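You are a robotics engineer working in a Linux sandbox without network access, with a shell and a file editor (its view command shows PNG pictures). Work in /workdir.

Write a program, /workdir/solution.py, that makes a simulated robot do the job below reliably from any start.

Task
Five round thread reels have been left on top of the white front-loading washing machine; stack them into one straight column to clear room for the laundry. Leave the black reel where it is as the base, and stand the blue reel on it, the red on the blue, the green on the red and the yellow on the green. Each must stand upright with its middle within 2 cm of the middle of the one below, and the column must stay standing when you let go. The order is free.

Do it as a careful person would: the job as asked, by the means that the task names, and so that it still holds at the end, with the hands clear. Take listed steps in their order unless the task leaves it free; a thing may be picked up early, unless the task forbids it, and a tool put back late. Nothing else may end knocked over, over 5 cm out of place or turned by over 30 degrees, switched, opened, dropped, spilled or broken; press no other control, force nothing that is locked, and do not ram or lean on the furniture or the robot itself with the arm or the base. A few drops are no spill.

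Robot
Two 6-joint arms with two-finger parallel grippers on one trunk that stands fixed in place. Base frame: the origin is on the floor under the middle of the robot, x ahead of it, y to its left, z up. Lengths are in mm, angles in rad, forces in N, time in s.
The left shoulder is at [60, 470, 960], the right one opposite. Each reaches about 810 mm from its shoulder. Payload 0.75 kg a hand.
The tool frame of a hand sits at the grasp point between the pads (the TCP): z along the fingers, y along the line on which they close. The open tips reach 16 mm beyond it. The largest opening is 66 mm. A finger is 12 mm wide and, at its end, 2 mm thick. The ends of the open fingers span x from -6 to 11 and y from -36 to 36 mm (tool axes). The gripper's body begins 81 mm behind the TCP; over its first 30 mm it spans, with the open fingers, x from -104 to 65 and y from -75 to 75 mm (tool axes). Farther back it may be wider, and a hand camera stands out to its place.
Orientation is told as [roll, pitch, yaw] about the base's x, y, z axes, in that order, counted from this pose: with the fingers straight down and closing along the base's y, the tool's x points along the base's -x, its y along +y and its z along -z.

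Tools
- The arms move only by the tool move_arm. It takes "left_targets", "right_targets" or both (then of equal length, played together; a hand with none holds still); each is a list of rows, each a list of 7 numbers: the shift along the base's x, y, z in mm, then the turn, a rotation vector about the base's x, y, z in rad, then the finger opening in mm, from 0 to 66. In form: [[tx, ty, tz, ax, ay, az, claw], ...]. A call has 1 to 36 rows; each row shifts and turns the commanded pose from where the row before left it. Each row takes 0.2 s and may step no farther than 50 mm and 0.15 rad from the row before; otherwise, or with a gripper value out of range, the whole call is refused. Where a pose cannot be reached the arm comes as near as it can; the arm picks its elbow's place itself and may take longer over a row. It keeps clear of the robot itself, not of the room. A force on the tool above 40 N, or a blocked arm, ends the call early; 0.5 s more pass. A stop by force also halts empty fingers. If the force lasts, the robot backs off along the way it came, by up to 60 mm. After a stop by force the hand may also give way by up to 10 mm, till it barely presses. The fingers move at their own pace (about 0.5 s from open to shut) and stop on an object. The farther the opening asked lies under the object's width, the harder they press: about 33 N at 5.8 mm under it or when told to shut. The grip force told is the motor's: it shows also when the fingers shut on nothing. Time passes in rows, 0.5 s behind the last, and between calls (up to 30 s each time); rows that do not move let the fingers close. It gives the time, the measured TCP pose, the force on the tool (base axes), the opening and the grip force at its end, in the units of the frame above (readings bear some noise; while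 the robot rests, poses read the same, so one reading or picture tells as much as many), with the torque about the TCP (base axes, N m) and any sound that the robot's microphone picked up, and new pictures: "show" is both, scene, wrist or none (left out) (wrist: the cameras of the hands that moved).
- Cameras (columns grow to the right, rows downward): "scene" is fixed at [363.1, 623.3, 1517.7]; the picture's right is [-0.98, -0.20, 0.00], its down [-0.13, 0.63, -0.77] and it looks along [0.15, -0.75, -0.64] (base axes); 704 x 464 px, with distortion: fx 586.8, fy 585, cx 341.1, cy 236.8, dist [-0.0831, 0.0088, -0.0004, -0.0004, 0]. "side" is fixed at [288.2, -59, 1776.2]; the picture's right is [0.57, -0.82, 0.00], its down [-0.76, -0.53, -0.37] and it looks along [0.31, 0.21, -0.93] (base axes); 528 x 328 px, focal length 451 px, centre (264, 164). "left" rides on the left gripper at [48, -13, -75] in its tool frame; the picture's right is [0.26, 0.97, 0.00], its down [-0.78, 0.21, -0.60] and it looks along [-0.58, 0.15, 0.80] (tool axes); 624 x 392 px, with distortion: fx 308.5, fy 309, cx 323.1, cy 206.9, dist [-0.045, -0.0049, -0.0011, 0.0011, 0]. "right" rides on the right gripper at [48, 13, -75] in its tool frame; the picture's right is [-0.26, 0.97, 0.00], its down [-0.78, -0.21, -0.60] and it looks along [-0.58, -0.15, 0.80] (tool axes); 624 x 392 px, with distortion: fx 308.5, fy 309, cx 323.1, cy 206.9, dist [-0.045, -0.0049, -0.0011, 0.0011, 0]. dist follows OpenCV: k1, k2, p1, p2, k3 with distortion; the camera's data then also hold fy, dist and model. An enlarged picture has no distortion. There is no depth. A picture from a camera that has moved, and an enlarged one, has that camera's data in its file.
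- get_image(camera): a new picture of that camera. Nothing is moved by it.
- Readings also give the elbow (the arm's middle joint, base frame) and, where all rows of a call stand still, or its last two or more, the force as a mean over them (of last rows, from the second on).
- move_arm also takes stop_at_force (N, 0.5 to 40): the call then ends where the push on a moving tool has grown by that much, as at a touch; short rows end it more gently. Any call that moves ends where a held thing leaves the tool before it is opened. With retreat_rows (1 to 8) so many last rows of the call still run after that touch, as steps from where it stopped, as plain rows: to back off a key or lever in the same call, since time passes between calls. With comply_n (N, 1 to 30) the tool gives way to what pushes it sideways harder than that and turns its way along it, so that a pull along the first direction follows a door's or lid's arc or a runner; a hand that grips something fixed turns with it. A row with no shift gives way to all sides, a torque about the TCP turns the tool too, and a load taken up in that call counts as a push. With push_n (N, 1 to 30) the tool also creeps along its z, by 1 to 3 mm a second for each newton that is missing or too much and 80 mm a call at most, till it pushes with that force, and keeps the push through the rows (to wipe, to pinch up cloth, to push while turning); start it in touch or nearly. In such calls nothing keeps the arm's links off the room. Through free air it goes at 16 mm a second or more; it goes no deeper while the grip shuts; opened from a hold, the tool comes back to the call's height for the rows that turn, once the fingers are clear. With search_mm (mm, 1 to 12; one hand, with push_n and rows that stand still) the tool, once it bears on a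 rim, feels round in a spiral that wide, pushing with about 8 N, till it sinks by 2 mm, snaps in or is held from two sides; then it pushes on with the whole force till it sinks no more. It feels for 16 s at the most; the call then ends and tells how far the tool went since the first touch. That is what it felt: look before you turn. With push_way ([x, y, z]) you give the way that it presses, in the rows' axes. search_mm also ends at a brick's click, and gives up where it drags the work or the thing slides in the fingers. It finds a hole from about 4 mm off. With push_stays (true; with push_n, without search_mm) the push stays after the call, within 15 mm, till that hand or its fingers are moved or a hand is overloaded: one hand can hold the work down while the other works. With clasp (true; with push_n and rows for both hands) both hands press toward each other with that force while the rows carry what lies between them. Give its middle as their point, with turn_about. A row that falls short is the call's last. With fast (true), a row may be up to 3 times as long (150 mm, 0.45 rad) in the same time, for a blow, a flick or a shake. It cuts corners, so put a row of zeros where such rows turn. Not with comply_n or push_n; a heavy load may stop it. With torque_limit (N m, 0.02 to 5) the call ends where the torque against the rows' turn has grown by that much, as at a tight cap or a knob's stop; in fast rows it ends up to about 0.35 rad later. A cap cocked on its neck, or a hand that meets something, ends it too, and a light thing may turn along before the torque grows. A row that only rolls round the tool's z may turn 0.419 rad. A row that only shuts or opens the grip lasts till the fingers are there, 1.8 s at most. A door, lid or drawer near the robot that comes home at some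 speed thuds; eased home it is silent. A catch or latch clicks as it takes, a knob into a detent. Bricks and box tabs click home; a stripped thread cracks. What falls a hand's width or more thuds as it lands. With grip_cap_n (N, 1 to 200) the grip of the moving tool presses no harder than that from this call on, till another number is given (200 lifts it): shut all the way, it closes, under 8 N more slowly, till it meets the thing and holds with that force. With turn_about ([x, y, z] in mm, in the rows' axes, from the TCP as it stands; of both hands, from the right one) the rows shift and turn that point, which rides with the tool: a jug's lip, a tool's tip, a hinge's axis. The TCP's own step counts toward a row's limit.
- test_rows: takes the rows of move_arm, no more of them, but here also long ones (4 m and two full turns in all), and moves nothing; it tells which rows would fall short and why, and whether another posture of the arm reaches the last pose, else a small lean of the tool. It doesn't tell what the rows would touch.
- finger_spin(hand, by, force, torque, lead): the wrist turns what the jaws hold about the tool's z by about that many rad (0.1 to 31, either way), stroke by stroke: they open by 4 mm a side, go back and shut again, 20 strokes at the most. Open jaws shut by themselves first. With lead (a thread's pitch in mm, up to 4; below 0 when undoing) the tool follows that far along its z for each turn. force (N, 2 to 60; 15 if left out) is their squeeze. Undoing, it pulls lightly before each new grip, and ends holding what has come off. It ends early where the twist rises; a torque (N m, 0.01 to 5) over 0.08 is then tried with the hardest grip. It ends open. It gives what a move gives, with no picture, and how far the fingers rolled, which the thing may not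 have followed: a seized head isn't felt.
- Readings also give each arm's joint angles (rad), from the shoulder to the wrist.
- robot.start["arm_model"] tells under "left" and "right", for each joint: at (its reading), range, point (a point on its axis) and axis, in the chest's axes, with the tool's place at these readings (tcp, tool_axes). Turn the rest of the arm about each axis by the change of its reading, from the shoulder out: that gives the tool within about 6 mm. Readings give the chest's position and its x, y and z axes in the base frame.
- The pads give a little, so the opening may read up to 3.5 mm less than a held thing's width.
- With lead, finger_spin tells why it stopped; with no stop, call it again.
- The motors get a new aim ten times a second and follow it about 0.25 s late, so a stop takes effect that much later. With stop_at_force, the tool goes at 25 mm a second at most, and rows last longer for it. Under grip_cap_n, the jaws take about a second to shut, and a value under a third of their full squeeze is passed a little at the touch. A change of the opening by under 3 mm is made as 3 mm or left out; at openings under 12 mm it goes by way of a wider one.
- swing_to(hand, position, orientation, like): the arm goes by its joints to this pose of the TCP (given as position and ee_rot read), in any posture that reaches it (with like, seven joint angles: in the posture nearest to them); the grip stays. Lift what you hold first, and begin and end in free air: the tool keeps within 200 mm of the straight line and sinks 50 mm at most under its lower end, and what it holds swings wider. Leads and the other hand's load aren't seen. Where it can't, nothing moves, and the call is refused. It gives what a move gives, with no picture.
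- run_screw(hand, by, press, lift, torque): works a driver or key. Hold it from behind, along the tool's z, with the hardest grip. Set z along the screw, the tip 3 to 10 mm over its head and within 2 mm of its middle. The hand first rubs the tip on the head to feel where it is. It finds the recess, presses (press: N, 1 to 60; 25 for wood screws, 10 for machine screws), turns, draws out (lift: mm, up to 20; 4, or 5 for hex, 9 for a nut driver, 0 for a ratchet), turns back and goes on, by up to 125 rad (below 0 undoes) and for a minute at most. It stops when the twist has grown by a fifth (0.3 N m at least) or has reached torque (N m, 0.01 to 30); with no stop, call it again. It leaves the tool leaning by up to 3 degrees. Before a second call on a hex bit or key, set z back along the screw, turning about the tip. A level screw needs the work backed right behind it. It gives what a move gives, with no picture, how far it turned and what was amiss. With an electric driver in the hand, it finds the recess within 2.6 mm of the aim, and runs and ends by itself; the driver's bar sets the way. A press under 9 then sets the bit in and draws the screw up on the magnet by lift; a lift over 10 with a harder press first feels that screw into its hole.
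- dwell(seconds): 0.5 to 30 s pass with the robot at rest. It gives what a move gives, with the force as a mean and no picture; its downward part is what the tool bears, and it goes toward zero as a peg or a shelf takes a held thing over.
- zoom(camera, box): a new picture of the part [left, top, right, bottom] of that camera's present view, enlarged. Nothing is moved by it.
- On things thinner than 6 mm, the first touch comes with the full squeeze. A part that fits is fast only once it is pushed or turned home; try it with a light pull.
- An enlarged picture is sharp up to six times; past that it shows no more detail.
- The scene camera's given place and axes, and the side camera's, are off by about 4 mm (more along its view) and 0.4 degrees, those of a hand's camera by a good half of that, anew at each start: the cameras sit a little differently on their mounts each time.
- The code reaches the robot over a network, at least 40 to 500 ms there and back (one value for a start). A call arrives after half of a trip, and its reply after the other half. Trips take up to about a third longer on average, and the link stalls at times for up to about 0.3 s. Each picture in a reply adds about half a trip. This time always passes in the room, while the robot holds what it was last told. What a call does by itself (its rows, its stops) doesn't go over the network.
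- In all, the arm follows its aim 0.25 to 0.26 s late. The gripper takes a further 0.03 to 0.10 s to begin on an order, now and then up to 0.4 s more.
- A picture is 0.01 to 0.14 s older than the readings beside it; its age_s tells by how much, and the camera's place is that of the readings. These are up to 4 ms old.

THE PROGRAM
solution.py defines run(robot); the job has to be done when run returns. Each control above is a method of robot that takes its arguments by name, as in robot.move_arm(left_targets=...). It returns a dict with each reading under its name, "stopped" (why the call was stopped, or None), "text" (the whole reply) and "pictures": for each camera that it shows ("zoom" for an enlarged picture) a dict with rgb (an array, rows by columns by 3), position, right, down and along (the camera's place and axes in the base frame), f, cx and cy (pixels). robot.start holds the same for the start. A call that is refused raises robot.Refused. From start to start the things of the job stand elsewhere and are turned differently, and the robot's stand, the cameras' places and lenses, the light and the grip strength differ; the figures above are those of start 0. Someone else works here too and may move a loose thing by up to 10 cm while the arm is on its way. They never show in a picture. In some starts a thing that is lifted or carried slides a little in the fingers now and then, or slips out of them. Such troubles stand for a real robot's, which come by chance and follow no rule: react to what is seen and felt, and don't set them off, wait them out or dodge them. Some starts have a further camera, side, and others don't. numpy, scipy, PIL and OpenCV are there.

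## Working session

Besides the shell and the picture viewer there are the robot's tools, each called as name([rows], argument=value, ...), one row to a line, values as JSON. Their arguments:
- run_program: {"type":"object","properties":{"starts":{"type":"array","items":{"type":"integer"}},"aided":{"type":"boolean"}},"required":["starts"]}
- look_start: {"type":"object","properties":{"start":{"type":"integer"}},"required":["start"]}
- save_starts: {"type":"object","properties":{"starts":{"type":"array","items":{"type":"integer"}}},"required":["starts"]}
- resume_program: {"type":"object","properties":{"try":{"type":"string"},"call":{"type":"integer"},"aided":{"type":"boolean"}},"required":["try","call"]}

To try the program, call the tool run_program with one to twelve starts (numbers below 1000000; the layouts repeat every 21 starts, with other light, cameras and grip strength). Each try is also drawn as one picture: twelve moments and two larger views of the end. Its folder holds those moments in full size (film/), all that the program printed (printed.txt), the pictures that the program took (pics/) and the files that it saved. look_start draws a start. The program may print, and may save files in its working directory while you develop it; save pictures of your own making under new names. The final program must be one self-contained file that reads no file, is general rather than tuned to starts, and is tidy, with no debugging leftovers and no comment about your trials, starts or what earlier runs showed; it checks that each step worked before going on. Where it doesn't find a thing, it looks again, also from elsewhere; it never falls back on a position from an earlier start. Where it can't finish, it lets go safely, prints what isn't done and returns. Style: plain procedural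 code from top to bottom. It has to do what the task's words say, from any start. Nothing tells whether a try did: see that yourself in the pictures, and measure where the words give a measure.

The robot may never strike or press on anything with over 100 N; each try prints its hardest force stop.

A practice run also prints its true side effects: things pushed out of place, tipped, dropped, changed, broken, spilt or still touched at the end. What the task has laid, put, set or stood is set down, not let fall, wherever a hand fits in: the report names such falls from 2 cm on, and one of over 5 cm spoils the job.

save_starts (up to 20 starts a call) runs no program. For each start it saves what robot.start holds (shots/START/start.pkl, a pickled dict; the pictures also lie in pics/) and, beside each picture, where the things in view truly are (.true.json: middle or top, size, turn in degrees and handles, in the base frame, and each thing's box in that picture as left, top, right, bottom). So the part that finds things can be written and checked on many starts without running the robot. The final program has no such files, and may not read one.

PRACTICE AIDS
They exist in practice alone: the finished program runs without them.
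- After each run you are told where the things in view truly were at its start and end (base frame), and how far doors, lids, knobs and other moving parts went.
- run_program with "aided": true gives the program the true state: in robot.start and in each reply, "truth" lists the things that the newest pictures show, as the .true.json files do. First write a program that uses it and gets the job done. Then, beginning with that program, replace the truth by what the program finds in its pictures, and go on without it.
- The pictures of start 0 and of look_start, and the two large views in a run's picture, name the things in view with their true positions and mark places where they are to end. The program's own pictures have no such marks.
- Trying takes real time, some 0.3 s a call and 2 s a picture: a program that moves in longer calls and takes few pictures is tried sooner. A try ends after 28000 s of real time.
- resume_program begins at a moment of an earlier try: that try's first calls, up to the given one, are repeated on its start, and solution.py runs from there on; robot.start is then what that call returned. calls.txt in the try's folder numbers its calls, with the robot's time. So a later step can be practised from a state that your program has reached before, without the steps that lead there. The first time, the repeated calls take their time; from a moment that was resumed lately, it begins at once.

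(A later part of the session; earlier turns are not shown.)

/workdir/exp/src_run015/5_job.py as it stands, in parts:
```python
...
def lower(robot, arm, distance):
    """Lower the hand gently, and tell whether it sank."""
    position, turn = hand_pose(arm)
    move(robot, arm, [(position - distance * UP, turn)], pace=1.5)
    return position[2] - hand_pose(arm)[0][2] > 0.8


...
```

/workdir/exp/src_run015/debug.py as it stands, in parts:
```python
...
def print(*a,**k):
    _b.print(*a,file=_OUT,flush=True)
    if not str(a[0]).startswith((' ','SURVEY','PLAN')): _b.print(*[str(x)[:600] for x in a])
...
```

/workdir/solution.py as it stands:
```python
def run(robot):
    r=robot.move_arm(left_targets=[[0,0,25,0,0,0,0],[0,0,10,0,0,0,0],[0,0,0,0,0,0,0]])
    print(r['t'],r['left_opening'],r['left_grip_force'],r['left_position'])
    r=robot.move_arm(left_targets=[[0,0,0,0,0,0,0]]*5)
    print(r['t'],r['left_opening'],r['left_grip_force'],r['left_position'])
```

```bash
cd /workdir; grep -n "SURVEY\|confirm\|looking\|cannot\|done\|PLAN" runs/015_start47/log.txt | cut -c1-250; echo; grep -n "PLAN yellow" -A200 runs/015_start21/log.txt | grep -v "  held\|      move" | cut -c1-170 | sed -n 1,75p
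```

```text
1:   confirm black #0 q0.40 v1.00 [867. 474. 780.] None
2:   confirm black #1 q0.86 v1.00 [546. -27. 700.] [ 515.7 -103.2  877.3]
3:   confirm blue #2 q0.89 v1.00 [462.  51. 860.] [460.1  39.9 877.8]
4:   confirm red #3 q0.83 v1.00 [ 477. -114.  740.] [ 462.9 -163.5  880.6]
5:   confirm green #4 q0.95 v1.00 [609.  66. 780.] [584.   10.6 876.5]
6:   confirm yellow #5 q0.76 v1.00 [ 594. -177.  820.] [ 580.  -195.7  878.5]
7:   confirm black #6 q0.32 v1.00 [813.  360.  866.3] None
8:   confirm black #7 q0.43 v1.00 [813.  375.  877.8] None
9:   confirm black #8 q0.26 v1.00 [531.  453.  866.3] None
10:   confirm black #9 q0.40 v1.00 [ 357.  -183.   932.8] None
11:   confirm red #11 q0.56 v1.00 [453.  255.  877.8] None
12:   confirm black #15 q0.53 v0.49 [ 795.  -384.   866.3] None
13:   confirm black #16 q0.44 v1.00 [ 885.   -81.  1097.8] None
14:   confirm black #17 q0.27 v1.00 [885.   66.  987.8] None
15:   confirm black #18 q0.26 v1.00 [ 885.   -81.  1042.8] None
16:looking with the hands for: black
17:   confirm black #19 q0.00 v0.01 [ 321.    93.  1097.8] None
18:   confirm black #20 q0.06 v0.80 [507.  477.  987.8] None
19:   confirm black #21 q0.32 v0.76 [654.  342.  866.3] None
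22:SURVEY top 850.3 {'blue': [460.1, 39.9, 877.8], 'red': [463.2, -162.5, 877.8], 'green': [583.7, 9.8, 877.8], 'yellow': [580.2, -195.5, 877.8], 'black': [516.1, -103.4, 877.8]} [([420.0, -294.0, 865.0], 29.0)]
23:PLAN blue right pitch 45 swing 10 direct rate 23.1 cpu 1.0
70:   confirm black #46 q0.34 v1.00 [813.  360.  866.3] None
71:   confirm black #47 q0.43 v1.00 [813.  375.  877.8] None
72:   confirm black #48 q0.28 v1.00 [531.  453.  866.3] None
73:   confirm black #49 q0.42 v1.00 [ 357.  -183.   932.8] None
74:   confirm red #51 q0.57 v1.00 [453.  255.  877.8] None
75:SURVEY top 850.3 {'blue': [515.8, -103.3, 932.8], 'red': [463.2, -162.5, 877.8], 'green': [583.7, 9.8, 877.8], 'yellow': [580.2, -195.5, 877.8], 'black': [516.1, -103.4, 877.8]} [([420.0, -294.0, 865.0], 29.0)]
76:PLAN red right pitch 45 swing -30 direct rate 22.2 cpu 0.5
123:   confirm black #76 q0.34 v1.00 [813.  360.  866.3] None
124:   confirm black #77 q0.43 v1.00 [813.  375.  877.8] None
125:   confirm black #78 q0.27 v1.00 [531.  453.  866.3] None
126:   confirm black #79 q0.40 v1.00 [ 357.  -183.   932.8] None
127:SURVEY top 850.3 {'blue': [515.7, -103.4, 932.8], 'red': [514.8, -104.3, 987.8], 'green': [583.7, 9.8, 877.8], 'yellow': [580.2, -195.5, 877.8], 'black': [516.1, -103.4, 877.8]} [([420.0, -294.0, 865.0], 29.0)]
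128:PLAN green left pitch 45 swing 0 RELAY [465.    0.  877.8] rate 15.7 cpu 4.0
156:   confirm black #92 q0.32 v1.00 [813.  360.  866.3] None
157:   confirm black #93 q0.43 v1.00 [813.  375.  877.8] None
158:   confirm black #94 q0.26 v1.00 [531.  453.  866.3] None
159:   confirm black #95 q0.39 v1.00 [ 357.  -183.   932.8] None
160:SURVEY top 850.3 {'blue': [515.8, -103.3, 932.8], 'red': [514.9, -104.3, 987.8], 'green': [464.6, -2.5, 877.8], 'yellow': [580.2, -195.5, 877.8], 'black': [516.1, -103.4, 877.8]} [([420.0, -294.0, 865.0], 29.0)]
161:PLAN green right pitch 45 swing -20 direct rate 22.7 cpu 0.7
210:   confirm black #121 q0.30 v1.00 [813.  360.  866.3] None
211:   confirm black #122 q0.42 v1.00 [813.  375.  877.8] None
212:   confirm black #123 q0.30 v1.00 [531.  453.  866.3] None
213:SURVEY top 850.3 {'black': [357.4, -170.8, 877.8], 'blue': [515.7, -103.4, 932.8], 'red': [514.8, -104.3, 987.8], 'green': [514.5, -103.8, 1042.8], 'yellow': [580.3, -195.4, 877.8]} [([420.0, -294.0, 865.0], 29.0)]
214:PLAN blue right pitch 45 swing -20 direct rate 8.8 cpu 5.9
215:the blue reel cannot be taken, as another stands on it
216:   confirm black #129 q0.34 v1.00 [813.  360.  866.3] None
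217:   confirm black #130 q0.42 v1.00 [813.  375.  877.8] None
218:   confirm black #131 q0.28 v1.00 [531.  453.  866.3] None
219:   confirm black #132 q0.40 v1.00 [ 357.  -183.   932.8] None
220:   confirm black #137 q0.53 v0.49 [ 795.  -384.   866.3] None
221:   confirm black #138 q0.41 v1.00 [ 885.   -81.  1097.8] None
222:   confirm black #139 q0.27 v1.00 [885.   66.  987.8] None
223:   confirm black #140 q0.25 v1.00 [ 885.   -81.  1042.8] None
224:looking with the hands for: black
225:   confirm black #141 q0.08 v0.78 [519.  456.  987.8] None
226:   confirm black #142 q0.29 v0.65 [681.  291.  866.3] None
228:SURVEY top 850.3 {'blue': [515.7, -103.4, 932.8], 'red': [514.8, -104.3, 987.8], 'green': [514.5, -103.8, 1042.8], 'yellow': [580.2, -195.5, 877.8], 'black': [517.1, -103.5, 877.8]} [([420.0, -294.0, 865.0], 29.0)]
229:PLAN yellow right pitch 45 swing 20 direct rate 22.7 cpu 0.3
280:   confirm black #169 q0.34 v1.00 [813.  360.  866.3] None
281:   confirm black #170 q0.42 v1.00 [816.  378.  877.8] None
282:   confirm black #171 q0.28 v1.00 [531.  453.  866.3] None
283:   confirm black #172 q0.17 v1.00 [ 357.  -183.   932.8] None
284:SURVEY top 850.3 {'blue': [515.8, -103.3, 932.8], 'red': [514.8, -104.3, 987.8], 'green': [514.6, -103.8, 1042.8], 'yellow': [519.0, -103.0, 1097.8], 'black': [517.1, -103.5, 877.8]} [([420.0, -294.0, 865.0], 29.0)]
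285:done: the five reels stand in one column

161:PLAN yellow right pitch 25 swing 30 direct rate 5.5 cpu 3.7
163-   reg yellow 45 True #95 q0.75 v1.00 dshift [-0.8  8.1  5.8] shift [-0.8  8.1  5.8] tilt [1.4 0.  0. ]
165-   reg yellow 14 True #96 q0.79 v1.00 dshift [ 0.1 -0.4  0.6] shift [-0.8  7.7  6.4] tilt [ 1.4 -0.   0. ]
167-   reg yellow 12 True #97 q0.94 v1.00 dshift [-1.4 -5.7 -3.2] shift [-2.2  2.   3.2] tilt [ 1.2  0.4 -0. ]
169-   reg yellow 8 True #98 q0.83 v1.00 dshift [-0.9  1.6  0.4] shift [-3.1  3.6  3.6] tilt [ 0.9  0.6 -0. ]
174-   reg yellow 6 True #99 q0.82 v1.00 dshift [-1.   0.3  0. ] shift [-4.1  3.9  3.6] tilt [ 0.8  0.8 -0. ]
177-   place way: rate 12.5 swing 0 lean 1
180-   reg green 40 True #102 q0.79 v1.00 dshift [-10.8   2.5   2.5] shift [-14.8   6.4   6.1] tilt [ 2.9 -1.   0. ]
183-   reg green 18 True #104 q0.81 v0.89 dshift [ 4.5 -0.1  0.8] shift [-10.3   6.3   7. ] tilt [ 3.5 -1.   0. ]
186-   reg green 10 True #106 q0.76 v0.71 dshift [3.8 1.4 0.1] shift [-6.5  7.8  7.1] tilt [ 3.2 -0.6  0. ]
195-   SCENE yellow #108 q0.60 v1.00 dshift [ 1.1 -0.7  0. ] alone True
196-   FOOT beside 1.4 gap 8.8 lean 0.5
199-   SCENE yellow #110 q0.66 v1.00 dshift [0.1 0.4 0. ] alone True
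200-   FOOT beside 1.6 gap 10.2 lean 0.5
203-   SCENE yellow #112 q0.65 v1.00 dshift [-0.1  0.1  0. ] alone True
204-   FOOT beside 2.2 gap 5.5 lean 0.8
207-   SCENE yellow #114 q0.61 v1.00 dshift [ 0.1 -0.8  0. ] alone True
208-   FOOT beside 2.7 gap 5.8 lean 0.9
211-   SCENE yellow #116 q0.61 v1.00 dshift [-0.3  0.1  0. ] alone True
212-   FOOT beside 3.2 gap 9.3 lean 1.3
215-   SCENE yellow #118 q0.57 v1.00 dshift [ 0.2 -0.   0. ] alone True
216-   FOOT beside 3.6 gap 7.9 lean 1.4
219-   SCENE yellow #120 q0.64 v1.00 dshift [ 0.1 -0.4  0. ] alone True
220-   FOOT beside 4.1 gap 7.4 lean 1.5
226-   SCENE yellow #122 q0.62 v1.00 dshift [-0.1  0.5  0. ] alone True
227-   FOOT beside 1.2 gap 9.0 lean 0.1
230-   SCENE yellow #124 q0.60 v1.00 dshift [-0.   0.1  0. ] alone True
231-   FOOT beside 1.8 gap 7.8 lean 0.5
234-   SCENE yellow #126 q0.60 v1.00 dshift [0.1 0.1 0. ] alone True
235-   FOOT beside 2.4 gap 10.5 lean 0.7
238-   SCENE yellow #128 q0.64 v1.00 dshift [0.1 0.1 0. ] alone True
239-   FOOT beside 3.7 gap 7.0 lean 0.8
242-   SCENE yellow #130 q0.61 v1.00 dshift [-0.2 -0.4  0. ] alone True
243-   FOOT beside 4.6 gap 9.8 lean 1.1
246-   SCENE yellow #132 q0.61 v1.00 dshift [0.3 0.1 0. ] alone True
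247-   FOOT beside 6.1 gap 8.7 lean 1.4
253-   SCENE yellow #134 q0.61 v1.00 dshift [-0.5  0.4  0. ] alone True
254-   FOOT beside 2.0 gap 10.2 lean 0.2
257-   SCENE yellow #136 q0.62 v1.00 dshift [ 0.4 -0.2  0. ] alone True
258-   FOOT beside 3.1 gap 10.7 lean 0.3
261-   SCENE yellow #138 q0.64 v1.00 dshift [-0.2  0.4  0. ] alone True
262-   FOOT beside 4.9 gap 10.4 lean 0.9
264-the yellow reel could not be lined up with the green one
267-SURVEY top 852.4 {'black': [585.2, 32.7, 879.9], 'blue': [583.6, 35.5, 934.9], 'red': [586.2, 30.9, 989.9], 'green': [588.2, 32.9, 1044.9]} [([474.0, -159.0, 867.0], 
268-   place way: rate 11.6 swing -10 lean 1
271-   reg green 40 True #144 q0.73 v1.00 dshift [-17.3  -0.1  -6.5] shift [-22.7   7.5   0.5] tilt [ 3.1 -3.2  0.1]
274-   reg green 18 True #146 q0.74 v0.77 dshift [4.9 0.3 5.4] shift [-17.8   7.8   6. ] tilt [ 2.9 -1.8  0. ]
277-   reg green 10 True #148 q0.72 v0.74 dshift [3.9 0.1 0.3] shift [-13.9   8.    6.3] tilt [ 3.  -1.5  0. ]
279-!!! call 287 t 542.6 stopped in row 1 (right hand): the force on the tool passed its limit at 40 N (the readings are from after the stop); the commanded pose is now t
280-the right arm was stopped: stopped in row 1 (right hand): the force on the tool passed its limit at 40 N (the readings are from after the stop); the commanded pose is
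283-SURVEY top 852.4 {'black': [585.2, 32.7, 879.9], 'blue': [583.6, 35.6, 934.9], 'red': [586.2, 30.8, 989.9], 'green': [588.2, 33.0, 1044.9]} [([474.0, -159.0, 867.0], 
284-   place way: rate 8.0 swing 10 lean 3
287-   reg green 40 True #154 q0.80 v1.00 dshift [-6.4 -9.1 -3.4] shift [-20.4  -1.1   2.9] tilt [ 4.7 -3.2  0.1]
290-   reg green 18 True #156 q0.90 v0.75 dshift [7.  2.6 5. ] shift [-13.3   1.5   7.9] tilt [ 4.  -2.3  0. ]
293-   reg green 10 True #158 q0.87 v0.73 dshift [2.3 1.8 0.1] shift [-11.1   3.3   8. ] tilt [ 3.8 -1.9  0. ]
304-   SCENE yellow #160 q0.61 v1.00 dshift [6.3 2.2 0. ] alone True
305-   FOOT beside 6.8 gap 4.1 lean 5.2
309-   SCENE yellow #162 q0.66 v1.00 dshift [0.1 1.2 0. ] alone True
310-   FOOT beside 0.6 gap 7.8 lean 2.8
313-   reg green 7 True #164 q0.75 v0.29 dshift [0.1 0.2 0.1] shift [-4.5  7.   8.2] tilt [ 3.8 -1.7  0. ]
314-   SCENE yellow #165 q0.65 v1.00 dshift [ 0.  -0.2  0. ] alone False
315-   FOOT beside 0.4 gap 1.9 lean 2.2
318-   reg green 7 True #167 q0.73 v0.31 dshift [-0.7 -0.4  0.6] shift [-5.2  6.4  8.8] tilt [ 3.7 -1.6  0. ]
319-   SCENE yellow #168 q0.70 v1.00 dshift [0.9 0.8 0. ] alone False
320-   FOOT beside 1.6 gap -0.8 lean 2.2
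323-SURVEY top 852.4 {'black': [585.2, 32.8, 879.9], 'blue': [583.7, 36.1, 934.9], 'red': [586.6, 32.0, 989.9], 'green': [588.8, 34.7, 1044.9], 'yellow': [586.8, 35.0, 10
324-done: the five reels stand in one column
```

```bash
cd /workdir && sed -n 186,226p runs/015_start21/log.txt | cut -c1-175; sed -n 277,281p runs/015_start21/log.txt | cut -c1-175
```

```text
   reg green 10 True #106 q0.76 v0.71 dshift [3.8 1.4 0.1] shift [-6.5  7.8  7.1] tilt [ 3.2 -0.6  0. ]
      move r 1 by [-3.6 -1.3 36.7] err [ 1.5 -1.6 -3.8] [-0.4  0.3 -0.1] lag [  3.   7. -10.  -2.  -6.   3.] q [ 0.7   0.53 -0.15  0.64  0.12] F 17 t 399.6
      move r 1 by [-1.5  1.6  3.8] err [ 1.4 -1.1 -0.9] [-0.1  0.1 -0.3] lag [  3.  41. -11.   2.  -6.  -2.] q [ 0.7   0.52 -0.16  0.64  0.13] F 7 t 400.9
      move r 1 by [ 47.7 -21.2  -4.5] err [ 0.1 -0.2 -2.5] [-0.3  0.4  0.1] lag [  1.  10.   1.  -6. -15.   5.] q [ 0.61  0.38 -0.    0.65 -0.04] F 14 t 405.6
      move r 1 by [ 0.5  0.8 -9.8] err [-0.2 -0.7  7.8] [ 0.4 -0.3  0.1] lag [  2.  16.  20.  -7. -18.   6.] q [ 0.61  0.39 -0.    0.64 -0.04] F 13 t 407.7
      move r 1 by [ 0.2  0.7 -7.8] err [ 1.1  0.1 -3.5] [ 0.1 -0.1  0.1] lag [ 3. 15.  5. -8. -2.  8.] q [ 0.61  0.43 -0.    0.61 -0.04] F 14 t 409.1
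      move r 1 by [-1.1 -0.1  3.5] err [ 0.9  0.1 -4. ] [-0.3  0.2  0.2] lag [ 1. 11. -4. -5. -7.  8.] q [ 0.6   0.41 -0.    0.63 -0.04] F 27 t 411.0
      move r 1 by [-0.9 -0.1  4. ] err [ 0.8 -0.1  0.9] [0.  0.  0.2] lag [  3.  28.   6. -11. -10.  11.] q [ 0.6   0.4   0.    0.63 -0.04] F 17 t 412.8
   held #107 q0.79 v1.00 [ 8.7 -0.6  2.7] pitch 22.3 roll -0.4 open 29.0
   SCENE yellow #108 q0.60 v1.00 dshift [ 1.1 -0.7  0. ] alone True
   FOOT beside 1.4 gap 8.8 lean 0.5
      move r 1 by [ 0.   0.  -3.8] err [0.3 0.1 5.1] [ 0.2 -0.1 -0.1] lag [  0.  23.  26.   1. -22.  -3.] q [ 0.6   0.4   0.    0.63 -0.04] F 14 t 417.0
   held #109 q0.77 v1.00 [ 8.6 -0.7  2.7] pitch 22.1 roll -0.3 open 29.0
   SCENE yellow #110 q0.66 v1.00 dshift [0.1 0.4 0. ] alone True
   FOOT beside 1.6 gap 10.2 lean 0.5
      move r 1 by [ 0.   0.  -5.2] err [0.8 0.5 0.5] [0.2 0.1 0.2] lag [  2.  23.  11. -11. -10.   8.] q [ 0.6   0.42  0.01  0.61 -0.05] F 16 t 421.9
   held #111 q0.76 v1.00 [ 8.6 -1.1  2.4] pitch 22.1 roll -0.3 open 29.0
   SCENE yellow #112 q0.65 v1.00 dshift [-0.1  0.1  0. ] alone True
   FOOT beside 2.2 gap 5.5 lean 0.8
      move r 1 by [ 0.   0.  -2.5] err [0.4 0.2 3.1] [ 0.2 -0.2  0. ] lag [  1.  20.  12.  -3. -10.   2.] q [ 0.6   0.42  0.02  0.6  -0.05] F 16 t 425.5
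   held #113 q0.82 v1.00 [ 8.7 -0.4  3.1] pitch 21.9 roll -0.3 open 29.0
   SCENE yellow #114 q0.61 v1.00 dshift [ 0.1 -0.8  0. ] alone True
   FOOT beside 2.7 gap 5.8 lean 0.9
      move r 1 by [ 0.   0.  -2.5] err [ 0.6 -0.3  6.2] [ 0.3 -0.1 -0. ] lag [  1.  23.  29.  -3. -24.  -0.] q [ 0.6   0.4   0.02  0.61 -0.05] F 13 t 429.2
   held #115 q0.80 v1.00 [ 8.8 -0.7  2.9] pitch 22.0 roll -0.4 open 29.0
   SCENE yellow #116 q0.61 v1.00 dshift [-0.3  0.1  0. ] alone True
   FOOT beside 3.2 gap 9.3 lean 1.3
      move r 1 by [ 0.   0.  -4.3] err [0.2 0.4 2.5] [0.2 0.  0.1] lag [  1.  22.  16.  -4. -15.   2.] q [ 0.6   0.41  0.02  0.6  -0.05] F 17 t 433.5
   held #117 q0.79 v1.00 [ 8.4 -0.7  2.8] pitch 21.9 roll -0.4 open 29.0
   SCENE yellow #118 q0.57 v1.00 dshift [ 0.2 -0.   0. ] alone True
   FOOT beside 3.6 gap 7.9 lean 1.4
      move r 1 by [ 0.   0.  -2.9] err [ 0.6 -0.2  2.8] [ 0.1 -0.   0.1] lag [  2.  21.  16.  -7. -16.   4.] q [ 0.6   0.41  0.03  0.6  -0.06] F 16 t 437.2
   held #119 q0.77 v1.00 [ 8.7 -0.5  3. ] pitch 21.8 roll -0.4 open 29.0
   SCENE yellow #120 q0.64 v1.00 dshift [ 0.1 -0.4  0. ] alone True
   FOOT beside 4.1 gap 7.4 lean 1.5
      move r 1 by [-4.1  1.   0.2] err [ 2.  -1.6  6.5] [ 0.4 -0.5  0.1] lag [  6.  44.  12. -10.  -9.  12.] q [ 0.6   0.38 -0.01  0.64 -0.04] F 14 t 439.6
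      move r 1 by [-2.   1.6 -6.5] err [ 1.1 -0.4  3.5] [ 0.3 -0.1 -0.1] lag [  1.  21.  16.  -0. -13.  -2.] q [ 0.6   0.38 -0.02  0.63 -0.03] F 14 t 441.5
      move r 1 by [-1.1  0.4 -3.5] err [ 1.1 -0.5  0.7] [ 0.2 -0.1 -0.2] lag [ 1. 18.  1.  2. -3. -4.] q [ 0.6   0.4  -0.02  0.63 -0.02] F 17 t 443.5
      move r 1 by [-1.1  0.5 -0.7] err [ 1.2 -0.8  1.1] [ 0.  -0.1 -0.1] lag [ 2. 19.  6.  0. -8.  0.] q [ 0.6   0.39 -0.02  0.63 -0.03] F 11 t 445.5
   held #121 q0.80 v1.00 [ 8.8 -0.6  2.9] pitch 21.8 roll -0.4 open 29.0
   SCENE yellow #122 q0.62 v1.00 dshift [-0.1  0.5  0. ] alone True
   reg green 10 True #148 q0.72 v0.74 dshift [3.9 0.1 0.3] shift [-13.9   8.    6.3] tilt [ 3.  -1.5  0. ]
      move r 1 by [-4.6 -1.8 42.8] err [ 2.2  0.1 -9.9] [-0.7  0.5 -0.2] lag [  3.  51. -16.  -4.  -2.  -4.] q [ 0.6   0.39 -0.5   0.69  0.47] F 31 t 541.9
!!! call 287 t 542.6 stopped in row 1 (right hand): the force on the tool passed its limit at 40 N (the readings are from after the stop); the commanded pose is now the measur
the right arm was stopped: stopped in row 1 (right hand): the force on the tool passed its limit at 40 N (the readings are from after the stop); the commanded pose is now the 
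      move r 1 by [-40.1 -26.4  80. ] err [ 1.8  0.8 -4.5] [-0.3  0.3 -0.1] lag [ 1. 26.  5. -3. -9.  3.] q [ 0.78  0.44 -0.47  0.82  0.42] F 24 t 546.7
```

```bash
cd /workdir && python3 - <<'E'
import cv2,numpy as np
a=cv2.imread('runs/015_start47/pics/003_scene.png')
cv2.imwrite('/tmp/a.png',cv2.resize(a,None,fx=1.5,fy=1.5,interpolation=cv2.INTER_CUBIC))
E
cat /tmp/c.py | head -40
```

```text
import sys,re,glob,json
exec(open('/tmp/sol.py').read())
np.set_printoptions(suppress=True,precision=1,linewidth=200)
def vec(s): return np.array([float(x) for x in s.replace(',',' ').split()])
def load(f):
    p=json.load(open(f[:-4]+'.json')); p={k:(np.array(v) if isinstance(v,list) and k!='dist' else v) for k,v in p.items()}
    p['rgb']=cv2.imread(f)[:,:,::-1].copy(); return p
CAM={'left':(np.array([48,-13,-75.]),np.array([[0.26,0.97,0],[-0.78,0.21,-0.6],[-0.58,0.15,0.8]])),'right':(np.array([48,13,-75.]),np.array([[-0.26,0.97,0],[-0.78,-0.21,-0.6],[-0.58,-0.15,0.8]]))}
def tool(p,n):
    M=np.array([p['right'],p['down'],p['along']]).T@CAM[n][1]; U,_,V=np.linalg.svd(M); R=U@V
    return p['position']-R@CAM[n][0],R
def pairs(run):
    fs=[f for f in sorted(glob.glob(run+'/pics/*.png')) if '/000_' not in f]; kind=[f[:-4].split('_')[-1] for f in fs]
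    P=[(fs[i-1],fs[i]) for i in range(1,len(fs)) if kind[i]=='scene' and kind[i-1] in('left','right') and (i+1==len(fs) or kind[i+1]!='zoom')]
    E=[];held=None;q=None
    for l in open(run+'/log.txt'):
        if l.startswith('SURVEY'): reels=eval(l[l.index('{'):l.index('}')+1]); held=None
        if l.startswith('PLAN'): col=l.split()[1]
        m=re.match(r'\s+move .* q \[(.*?)\]',l)
        if m: q=vec(m[1])
        m=re.match(r'   held .*\[(.*?)\] pitch (\S+) roll (\S+)',l)
        if m: pt,ro=np.radians([float(m[2]),float(m[3])]); held=(vec(m[1]),unit(np.array([-np.cos(pt),ro,-np.sin(pt)])))
        m=re.match(r'   reg (\w+) (14|12) True .* shift \[(.*?)\] tilt \[(.*?)\]',l)
        if m: E.append(dict(base=m[1],reach=int(m[2]),shift=vec(m[3]),tilt=rotation(np.radians(vec(m[4]))),held=held,col=col,reels=reels,q=q))
    return [(e,p) for e,p in zip(E,P)] if len(E)==len(P) else print('mismatch',run,len(E),len(P)) or []
if __name__=='__main__':
  for run in sys.argv[1:]:
    print(run)
    for e,(hf,sf) in pairs(run):
        if e['held'] is None: continue
        n=hf[:-4].split('_')[-1]; h,s=load(hf),load(sf); p,R=tool(h,n); p=p+e['shift']; R=e['tilt']@R
        c,a=p+R@e['held'][0],R@e['held'][1]
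        mask=colour_mask(s,e['col']); off=grid(np.arange(-30,31,1.5),np.arange(-30,31,1.5))@[s['right'],s['down']]
        sc=match_reels(s,mask,c+off,a); c0=(c+off)[sc.argmax()]
        c1,a1,q,v=fit_reel(s,mask,c0,a,c0,4,0.02)
        eye=s['position']; c2=eye+(c1-eye)*(c[2]-eye[2])/(c1[2]-eye[2])
        w=unit(R[:,2]*[1,1,0]); left=np.cross(UP,w); d=c2-c; sh=e['shift']
        print(' ',n[0],e['col'].ljust(6),e['reach'],'sc %.2f q %.2f'%(sc.max(),q),'hand shift rad %5.1f side %5.1f z %5.1f | scene says rad %5.1f side %5.1f'%(sh@w,sh@left,sh[2],(sh+d)@w,(sh+d)@left),'q',np.array2string(e['q'],precision=2))
```

View /tmp/a.png

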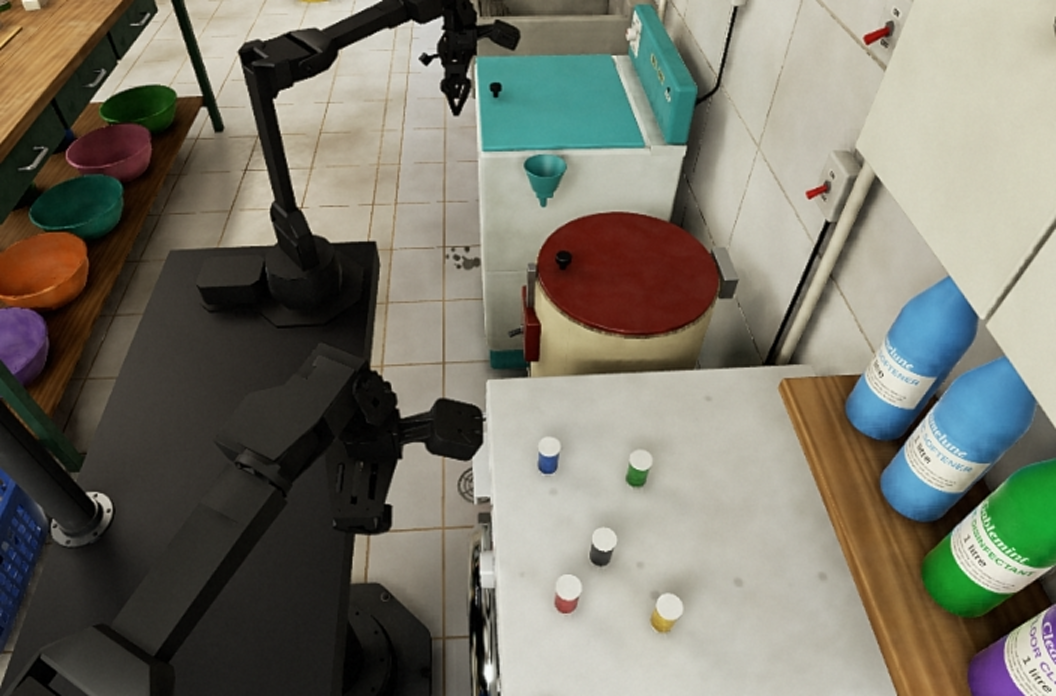

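```bash
cd /workdir
cat > exp/touch.py <<'E'
import numpy as np, cv2
LEAN=0.0
def run(robot):
    T=[]
    def mv(rows,show=None):
        k={'show':show} if show else {}
        return robot.move_arm(left_targets=[list(map(float,r))+[0] for r in rows],**k)
    def where(r):
        g=r['pictures']['left']['rgb'][2:14,250:470].astype(float).mean((0,2))
        return 250+np.flatnonzero(g<70).mean() if (g<70).any() else -1
    z=0
    if LEAN:
        mv([[0,0,15,0,0,0]]*2); mv([[0,0,0,-0.49*LEAN,-0.87*LEAN,0]]); mv([[0,0,-3,0,0,0]]*9)
    x0=None; out=[]
    for k in range(30):
        for j in range(5):
            r=mv([[0,0,-0.5 if j else 0,0,0,0],[0,0,0,0,0,0]])
        r=mv([[0,0,0,0,0,0]],'wrist'); zl=r['left_position'][2]; x=where(r)
        x0=x if x0 is None else x0
        T.append(cv2.resize(r['pictures']['left']['rgb'][:130,230:490,::-1],(200,100)))
        r=mv([[0,0,13,0,0,0]]*2); zh=r['left_position'][2]
        r=mv([[0,0,-3,0,0,0]]*8)
        out.append('%d:%.0f/%.1f/%.1f/%.1f'%(k,x-x0,zl,zh,r['left_position'][2]))
        if abs(x-x0)>25: break
    print(' '.join(out))
    T+=[0*T[0]]*(-len(T)%6)
    cv2.imwrite('seq.png',np.vstack([np.hstack(T[i:i+6]) for i in range(0,len(T),6)]))
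E
sed 's/^    z=0/    mv([[0,0,13,0,0,0]]*2); mv([[0,0,-3,0,0,0]]*8)/' exp/touch.py > solution.py
```

```text
(no output)
```

resume_program(try="015_start38", call=52)

```text
start 38: the program ran to its end; ended at 194 s after 106 calls; force stops 0; side effects: reel3 is still touched; picture: runs/022_start38/film.png
truly, at the start (base frame, mm): thread reel middle [521.0, 105.0, 877.0], turned -92.0 degrees; thread reel middle [586.0, 52.0, 877.0], turned 163.0 degrees; thread reel middle [529.0, -101.0, 877.0], turned -161.0 degrees; thread reel middle [638.0, 137.0, 877.0], turned 139.0 degrees; thread reel middle [648.0, -138.0, 877.0], turned -157.0 degrees; washing machine soap drawer middle [463.0, 56.0, 770.0], slid to 0.0 (shut 0.0, open 200.0); washing machine program dial middle [372.0, -125.0, 776.0], turned to 0.0 degrees (shut 0.0, open 315.0); cork middle [480.0, -259.0, 865.0], turned -90.0 degrees; washing machine power button middle [380.0, -280.0, 760.0], slid to -0.0 (shut 0.0, open 2.0)
truly, at the end (base frame, mm): thread reel middle [582.0, 50.0, 933.0], turned -47.0 degrees; thread reel middle [581.0, 61.0, 878.0], turned 162.0 degrees; thread reel middle [529.0, -101.0, 877.0], turned -161.0 degrees; thread reel middle [638.0, 137.0, 877.0], turned 139.0 degrees; thread reel middle [648.0, -138.0, 877.0], turned -157.0 degrees; washing machine soap drawer middle [463.0, 56.0, 770.0], slid to 0.0 (shut 0.0, open 200.0); washing machine program dial middle [372.0, -125.0, 776.0], turned to 0.0 degrees (shut 0.0, open 315.0); cork middle [480.0, -259.0, 865.0], turned -90.0 degrees; fabric softener bottle middle [866.0, -70.0, 1157.0], turned -96.0 degrees; fabric softener bottle middle [866.0, -180.0, 1157.0], turned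 -89.0 degrees; washing machine power button middle [380.0, -280.0, 760.0], slid to -0.0 (shut 0.0, open 2.0); spin dryer lid middle [675.0, 470.0, 808.0], turned to -0.0 degrees (shut 0.0, open 92.0)
truly, parts that move: washing machine soap drawer slides from 0 (shut) to 200 (open) mm: 0 at the start, 0 to 0 on the way, 0 at the end; washing machine program dial turns from 0 (shut) to 315 (open) degrees: 0 at the start, 0 to 0 on the way, 0 at the end; washing machine power button slides from 0 (shut) to 2 (open) mm: -0 at the start, -0 to -0 on the way, -0 at the end; spin dryer lid turns from 0 (shut) to 92 (open) degrees: -0 at the start, -0 to -0 on the way, -0 at the end
0:0/931.6/938.5/931.6 1:-0/931.5/939.2/932.9 2:0/931.7/932.8/932.1 3:3/931.7/941.8/931.6 4:6/931.5/933.0/931.6 5:9/931.5/942.4/931.6 6:14/931.7/936.1/931.6 7:13/931.6/933.5/933.3 8:18/931.6/938.7/931.4 9:18/931.5/931.7/931.6 10:24/931.4/939.0/931.4 11:24/931.4/937.3/933.3 12:26/931.5/936.1/931.4
```

```bash
cd /workdir && cat > /tmp/t7.py <<'E'
import glob,re,numpy as np
rows=[]
for run in sorted(glob.glob('runs/01[345]_*')):
    reels=None; feet=[]; col=None; lastmoves=[]
    for l in open(run+'/log.txt'):
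        if l.startswith('SURVEY'):
            new=eval(l[l.index('{'):l.index('}')+1])
            if feet and col in new and reels and len(new[col])==3:
                O=['black','blue','red','green','yellow']; k=O.index(col); b=O[k-1]
                if b in new and b in reels and abs(new[col][2]-new[b][2]-55)<5:
                    mv=max(np.hypot(*(np.array(new[c][:2])-reels[c][:2])) for c in O[:k] if c in new and c in reels)
                    off=np.hypot(*(np.array(new[col][:2])-new[b][:2]))
                    rows.append((feet[-1][1],feet[-1][0],feet[-1][2],alone,len(feet),mv,off,k,run[5:]))
            reels=new; feet=[]
        m=re.match(r'   SCENE (\w+) .* alone (\w+)',l)
        if m: col=m[1]; alone=m[2]=='True'
        m=re.match(r'   FOOT beside (\S+) gap (\S+) lean (\S+)',l)
        if m: feet.append([float(x) for x in m.groups()])
R=np.array([r[:8] for r in rows],float)
print(len(R))
for al in (0,1):
  for lo,hi in ((-9,-1),(-1,-0.3),(-0.3,0.3),(0.3,0.8),(0.8,1.6),(1.6,9)):
    s=R[(R[:,0]>=lo)&(R[:,0]<hi)&(R[:,3]==al)]
    if len(s): print('alone',al,'gap',lo,hi,'n',len(s),'base moved mean %.2f max %.1f | offset mean %.1f max %.1f | loops %.1f'%(s[:,5].mean(),s[:,5].max(),s[:,6].mean(),s[:,6].max(),s[:,4].mean()))
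for r in sorted(rows,key=lambda r:-r[5])[:10]: print(np.round(r[:8],1),r[8])
E
python3 /tmp/t7.py
```

```text
92
alone 0 gap -9 -1 n 2 base moved mean 0.20 max 0.3 | offset mean 2.5 max 3.0 | loops 3.0
alone 0 gap -1 -0.3 n 38 base moved mean 2.19 max 57.4 | offset mean 2.2 max 5.8 | loops 3.4
alone 0 gap -0.3 0.3 n 29 base moved mean 6.39 max 172.4 | offset mean 1.7 max 4.4 | loops 3.0
alone 0 gap 0.3 0.8 n 19 base moved mean 0.64 max 2.5 | offset mean 2.2 max 5.8 | loops 3.4
alone 0 gap 0.8 1.6 n 2 base moved mean 0.00 max 0.0 | offset mean 1.3 max 2.1 | loops 3.0
alone 0 gap 1.6 9 n 2 base moved mean 0.86 max 1.0 | offset mean 2.7 max 3.0 | loops 3.5
[ -0.2   0.5   0.    0.    3.  172.4   0.6   3. ] 015_start47
[-0.7  1.7  0.8  0.   3.  57.4  3.3  4. ] 014_start26
[-0.6  1.2  3.8  0.   5.   2.7  3.3  3. ] 014_start29
[0.6 2.8 0.9 0.  7.  2.5 2.4 4. ] 015_start34
[-0.5  0.8  0.8  0.   5.   2.5  1.3  4. ] 015_start36
[-0.4  1.1  0.6  0.   2.   2.3  1.8  1. ] 014_start20
[-0.5  4.3  0.6  0.   5.   2.2  5.8  1. ] 014_start29
[-0.8  1.6  2.2  0.   4.   1.8  2.   4. ] 015_start21
[0.5 1.7 1.6 0.  2.  1.8 2.8 3. ] 014_start22
[0.1 2.  0.2 0.  2.  1.7 2.6 4. ] 015_start32
```

```bash
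cd /workdir && cat > solution.py <<'E'
import numpy as np, cv2
def run(robot):
    T=[]; out=[]
    def mv(rows,g,show=None):
        k={'show':show} if show else {}
        return robot.move_arm(left_targets=[list(map(float,r))+[g] for r in rows],**k)
    Z=[0]*6
    def where(r):
        g=r['pictures']['left']['rgb'][2:14,250:470].astype(float).mean((0,2))
        return 250+np.flatnonzero(g<70).mean() if (g<70).any() else -1
    z0=931.5
    for k in range(16):
        up=0
        r=mv([[0,0,8,0,0,0]]*2,0); up=16
        while r['left_position'][2]<z0+1.2 and up<40:
            r=mv([[0,0,2,0,0,0]],0); up+=2
        h=r['left_position'][2]-z0
        mv([Z]*2,36)
        r=mv([[0,0,-up/8,0,0,0]]*8,36,'wrist'); z0=r['left_position'][2]
        T.append(cv2.resize(r['pictures']['left']['rgb'][:130,230:490,::-1],(200,100)))
        out.append('%d: drop %.1f x %.0f;'%(k,h,where(r)))
        r=mv([Z]*2,0)
        if r['left_opening']<20: break
    mv([Z]*2,36); mv([Z]*2,66)
    print(' '.join(out))
    T+=[0*T[0]]*(-len(T)%6)
    cv2.imwrite('seq.png',np.vstack([np.hstack(T[i:i+6]) for i in range(0,len(T),6)]))
E
```

```text
(no output)
```

resume_program(try="015_start38", call=52)

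```text
start 38: the program ran to its end; ended at 98 s after 22 calls; force stops 0; side effects: reel3 tipped; picture: runs/023_start38/film.png
truly, at the start (base frame, mm): thread reel middle [521.0, 105.0, 877.0], turned -92.0 degrees; thread reel middle [586.0, 52.0, 877.0], turned 163.0 degrees; thread reel middle [529.0, -101.0, 877.0], turned -161.0 degrees; thread reel middle [638.0, 137.0, 877.0], turned 139.0 degrees; thread reel middle [648.0, -138.0, 877.0], turned -157.0 degrees; washing machine soap drawer middle [463.0, 56.0, 770.0], slid to 0.0 (shut 0.0, open 200.0); washing machine program dial middle [372.0, -125.0, 776.0], turned to 0.0 degrees (shut 0.0, open 315.0); cork middle [480.0, -259.0, 865.0], turned -90.0 degrees; washing machine power button middle [380.0, -280.0, 760.0], slid to -0.0 (shut 0.0, open 2.0)
truly, at the end (base frame, mm): thread reel middle [539.0, 62.0, 866.0], turned -102.0 degrees; thread reel middle [589.0, 58.0, 877.0], turned 162.0 degrees; thread reel middle [529.0, -101.0, 877.0], turned -161.0 degrees; thread reel middle [638.0, 137.0, 877.0], turned 139.0 degrees; thread reel middle [648.0, -138.0, 877.0], turned -157.0 degrees; washing machine soap drawer middle [463.0, 56.0, 770.0], slid to 0.0 (shut 0.0, open 200.0); washing machine program dial middle [372.0, -125.0, 776.0], turned to 0.0 degrees (shut 0.0, open 315.0); cork middle [480.0, -259.0, 865.0], turned -90.0 degrees; fabric softener bottle middle [866.0, -70.0, 1157.0], turned -96.0 degrees; washing machine power button middle [380.0, -280.0, 760.0], slid to -0.0 (shut 0.0, open 2.0); fabric softener bottle middle [866.0, -180.0, 1157.0], turned -89.0 degrees; spin dryer lid middle [675.0, 470.0, 808.0], turned to -0.0 degrees (shut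 0.0, open 92.0)
truly, parts that move: washing machine soap drawer slides from 0 (shut) to 200 (open) mm: 0 at the start, 0 to 0 on the way, 0 at the end; washing machine program dial turns from 0 (shut) to 315 (open) degrees: 0 at the start, 0 to 0 on the way, 0 at the end; washing machine power button slides from 0 (shut) to 2 (open) mm: -0 at the start, -0 to -0 on the way, -0 at the end; spin dryer lid turns from 0 (shut) to 92 (open) degrees: -0 at the start, -0 to -0 on the way, -0 at the end
0: drop 3.9 x 358; 1: drop 1.8 x 360; 2: drop 3.7 x 382; 3: drop 3.2 x 378;
```

View /workdir/runs/023_start38/seq.png

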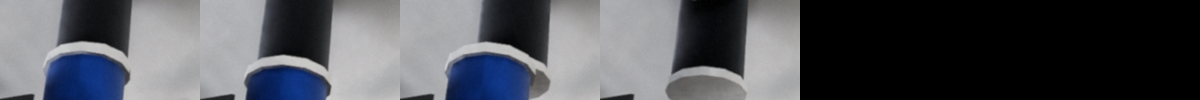

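```bash
cd /workdir && cat > solution.py <<'E'
import numpy as np, cv2
def run(robot):
    T=[]; out=[]
    def mv(rows,g,tag=None):
        k={'show':'wrist'} if tag else {}
        r=robot.move_arm(left_targets=[list(map(float,r))+[g] for r in rows],**k)
        if tag:
            im=cv2.resize(r['pictures']['left']['rgb'][:320,230:490,::-1],(170,210)).copy()
            cv2.putText(im,'%s %.1f'%(tag,r['left_opening']),(3,205),0,0.5,(0,255,255),1); T.append(im)
        return r
    Z=[0]*6
    z0=931.5
    for k in range(4):
        r=mv([[0,0,8,0,0,0]]*2,0); up=16
        while r['left_position'][2]<z0+1.2 and up<40:
            r=mv([[0,0,2,0,0,0]],0); up+=2
        h=r['left_position'][2]-z0
        mv([Z],0,'up%.1f'%h)
        mv([Z]*2,36,'open')
        r=mv([[0,0,-up/8,0,0,0]]*8,36,'down'); z0=r['left_position'][2]
        r=mv([Z]*2,0,'grip')
        if r['left_opening']<20: break
    T+=[0*T[0]]*(-len(T)%8)
    cv2.imwrite('seq.png',np.vstack([np.hstack(T[i:i+8]) for i in range(0,len(T),8)]))
E
```

```text
(no output)
```

resume_program(try="015_start38", call=52)

```text
start 38: the program ran to its end; ended at 99 s after 23 calls; force stops 0; side effects: reel3 is still touched; picture: runs/024_start38/film.png
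truly, at the start (base frame, mm): thread reel middle [521.0, 105.0, 877.0], turned -92.0 degrees; thread reel middle [586.0, 52.0, 877.0], turned 163.0 degrees; thread reel middle [529.0, -101.0, 877.0], turned -161.0 degrees; thread reel middle [638.0, 137.0, 877.0], turned 139.0 degrees; thread reel middle [648.0, -138.0, 877.0], turned -157.0 degrees; washing machine soap drawer middle [463.0, 56.0, 770.0], slid to 0.0 (shut 0.0, open 200.0); washing machine program dial middle [372.0, -125.0, 776.0], turned to 0.0 degrees (shut 0.0, open 315.0); cork middle [480.0, -259.0, 865.0], turned -90.0 degrees; washing machine power button middle [380.0, -280.0, 760.0], slid to -0.0 (shut 0.0, open 2.0)
truly, at the end (base frame, mm): thread reel middle [571.0, 54.0, 932.0], turned -44.0 degrees; thread reel middle [592.0, 67.0, 877.0], turned 164.0 degrees; thread reel middle [529.0, -101.0, 877.0], turned -161.0 degrees; thread reel middle [638.0, 137.0, 877.0], turned 139.0 degrees; thread reel middle [648.0, -138.0, 877.0], turned -157.0 degrees; washing machine soap drawer middle [463.0, 56.0, 770.0], slid to 0.0 (shut 0.0, open 200.0); washing machine program dial middle [372.0, -125.0, 776.0], turned to 0.0 degrees (shut 0.0, open 315.0); cork middle [480.0, -259.0, 865.0], turned -90.0 degrees; fabric softener bottle middle [866.0, -70.0, 1157.0], turned -96.0 degrees; fabric softener bottle middle [866.0, -180.0, 1157.0], turned -89.0 degrees; washing machine power button middle [380.0, -280.0, 760.0], slid to -0.0 (shut 0.0, open 2.0); spin dryer lid middle [675.0, 470.0, 808.0], turned to -0.0 degrees (shut 0.0, open 92.0)
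truly, parts that move: washing machine soap drawer slides from 0 (shut) to 200 (open) mm: 0 at the start, 0 to 0 on the way, 0 at the end; washing machine program dial turns from 0 (shut) to 315 (open) degrees: 0 at the start, 0 to 0 on the way, 0 at the end; washing machine power button slides from 0 (shut) to 2 (open) mm: -0 at the start, -0 to -0 on the way, -0 at the end; spin dryer lid turns from 0 (shut) to 92 (open) degrees: -0 at the start, -0 to -0 on the way, -0 at the end
```

View /workdir/runs/024_start38/seq.png

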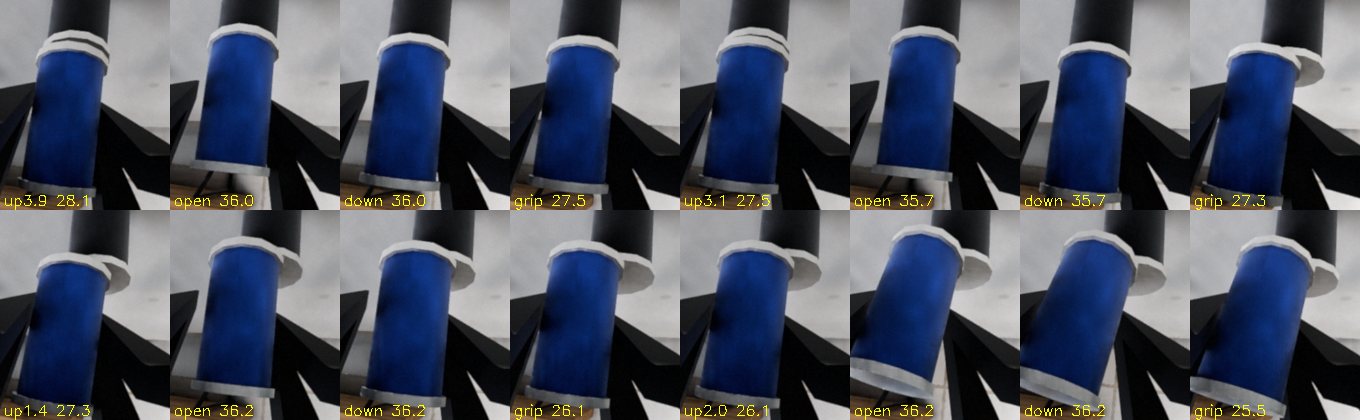

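```bash
cd /workdir
ls shots | wc -l; ls shots/0 shots/0/pics; head -c 700 shots/0/pics/000_scene.true.json
```

```text
40
shots/0:
pics
start.pkl

shots/0/pics:
000_left.json
000_left.png
000_left.true.json
000_right.json
000_right.png
000_right.true.json
000_scene.json
000_scene.png
000_scene.true.json
000_side.json
000_side.png
000_side.true.json
{"time_s": 0.0, "things": [{"name": "thread reel", "centre": [516.0, 212.0, 877.0], "size": [32.0, 32.0, 55.0], "yaw": -73.0, "tilt": 0, "foot_top_z": [850.0, 905.0], "box": [271, 384, 299, 430]}, {"name": "thread reel", "centre": [589.0, 24.0, 877.0], "size": [32.0, 32.0, 55.0], "yaw": -98.0, "tilt": 0, "foot_top_z": [850.0, 905.0], "box": [261, 275, 285, 315]}, {"name": "thread reel", "centre": [528.0, -104.0, 877.0], "size": [32.0, 32.0, 55.0], "yaw": 92.0, "tilt": 0, "foot_top_z": [850.0, 905.0], "box": [321, 228, 340, 265]}, {"name": "thread reel", "centre": [637.0, 216.0, 877.0], "size": [32.0, 32.0, 55.0], "yaw": 111.0, "tilt": 0, "foot_top_z": [850.0, 905.0], "box": [179, 369, 211, 4
```

save_starts(starts=[40,41,42,43,44,45,46,47,48,49,50,51,52,53,54,55,56,57,58,59])

```text
shots/40: start.pkl, pics/000_scene.true.json, pics/000_right.true.json, pics/000_left.true.json, pics/000_side.true.json
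shots/41: start.pkl, pics/000_scene.true.json, pics/000_right.true.json, pics/000_left.true.json, pics/000_side.true.json
shots/42: start.pkl, pics/000_scene.true.json, pics/000_right.true.json, pics/000_left.true.json, pics/000_side.true.json
shots/43: start.pkl, pics/000_scene.true.json, pics/000_right.true.json, pics/000_left.true.json, pics/000_side.true.json
shots/44: start.pkl, pics/000_scene.true.json, pics/000_right.true.json, pics/000_left.true.json, pics/000_side.true.json
shots/45: start.pkl, pics/000_scene.true.json, pics/000_right.true.json, pics/000_left.true.json, pics/000_side.true.json
shots/46: start.pkl, pics/000_scene.true.json, pics/000_right.true.json, pics/000_left.true.json, pics/000_side.true.json
shots/47: start.pkl, pics/000_scene.true.json, pics/000_right.true.json, pics/000_left.true.json, pics/000_side.true.json
shots/48: start.pkl, pics/000_scene.true.json, pics/000_right.true.json, pics/000_left.true.json, pics/000_side.true.json
shots/49: start.pkl, pics/000_scene.true.json, pics/000_right.true.json, pics/000_left.true.json, pics/000_side.true.json
shots/50: start.pkl, pics/000_scene.true.json, pics/000_right.true.json, pics/000_left.true.json, pics/000_side.true.json
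shots/51: start.pkl, pics/000_scene.true.json, pics/000_right.true.json, pics/000_left.true.json, pics/000_side.true.json
shots/52: start.pkl, pics/000_scene.true.json, pics/000_right.true.json, pics/000_left.true.json, pics/000_side.true.json
shots/53: start.pkl, pics/000_scene.true.json, pics/000_right.true.json, pics/000_left.true.json, pics/000_side.true.json
shots/54: start.pkl, pics/000_scene.true.json, pics/000_right.true.json, pics/000_left.true.json, pics/000_side.true.json
shots/55: start.pkl, pics/000_scene.true.json, pics/000_right.true.json, pics/000_left.true.json, pics/000_side.true.json
shots/56: start.pkl, pics/000_scene.true.json, pics/000_right.true.json, pics/000_left.true.json, pics/000_side.true.json
shots/57: start.pkl, pics/000_scene.true.json, pics/000_right.true.json, pics/000_left.true.json, pics/000_side.true.json
shots/58: start.pkl, pics/000_scene.true.json, pics/000_right.true.json, pics/000_left.true.json, pics/000_side.true.json
shots/59: start.pkl, pics/000_scene.true.json, pics/000_right.true.json, pics/000_left.true.json, pics/000_side.true.json
```

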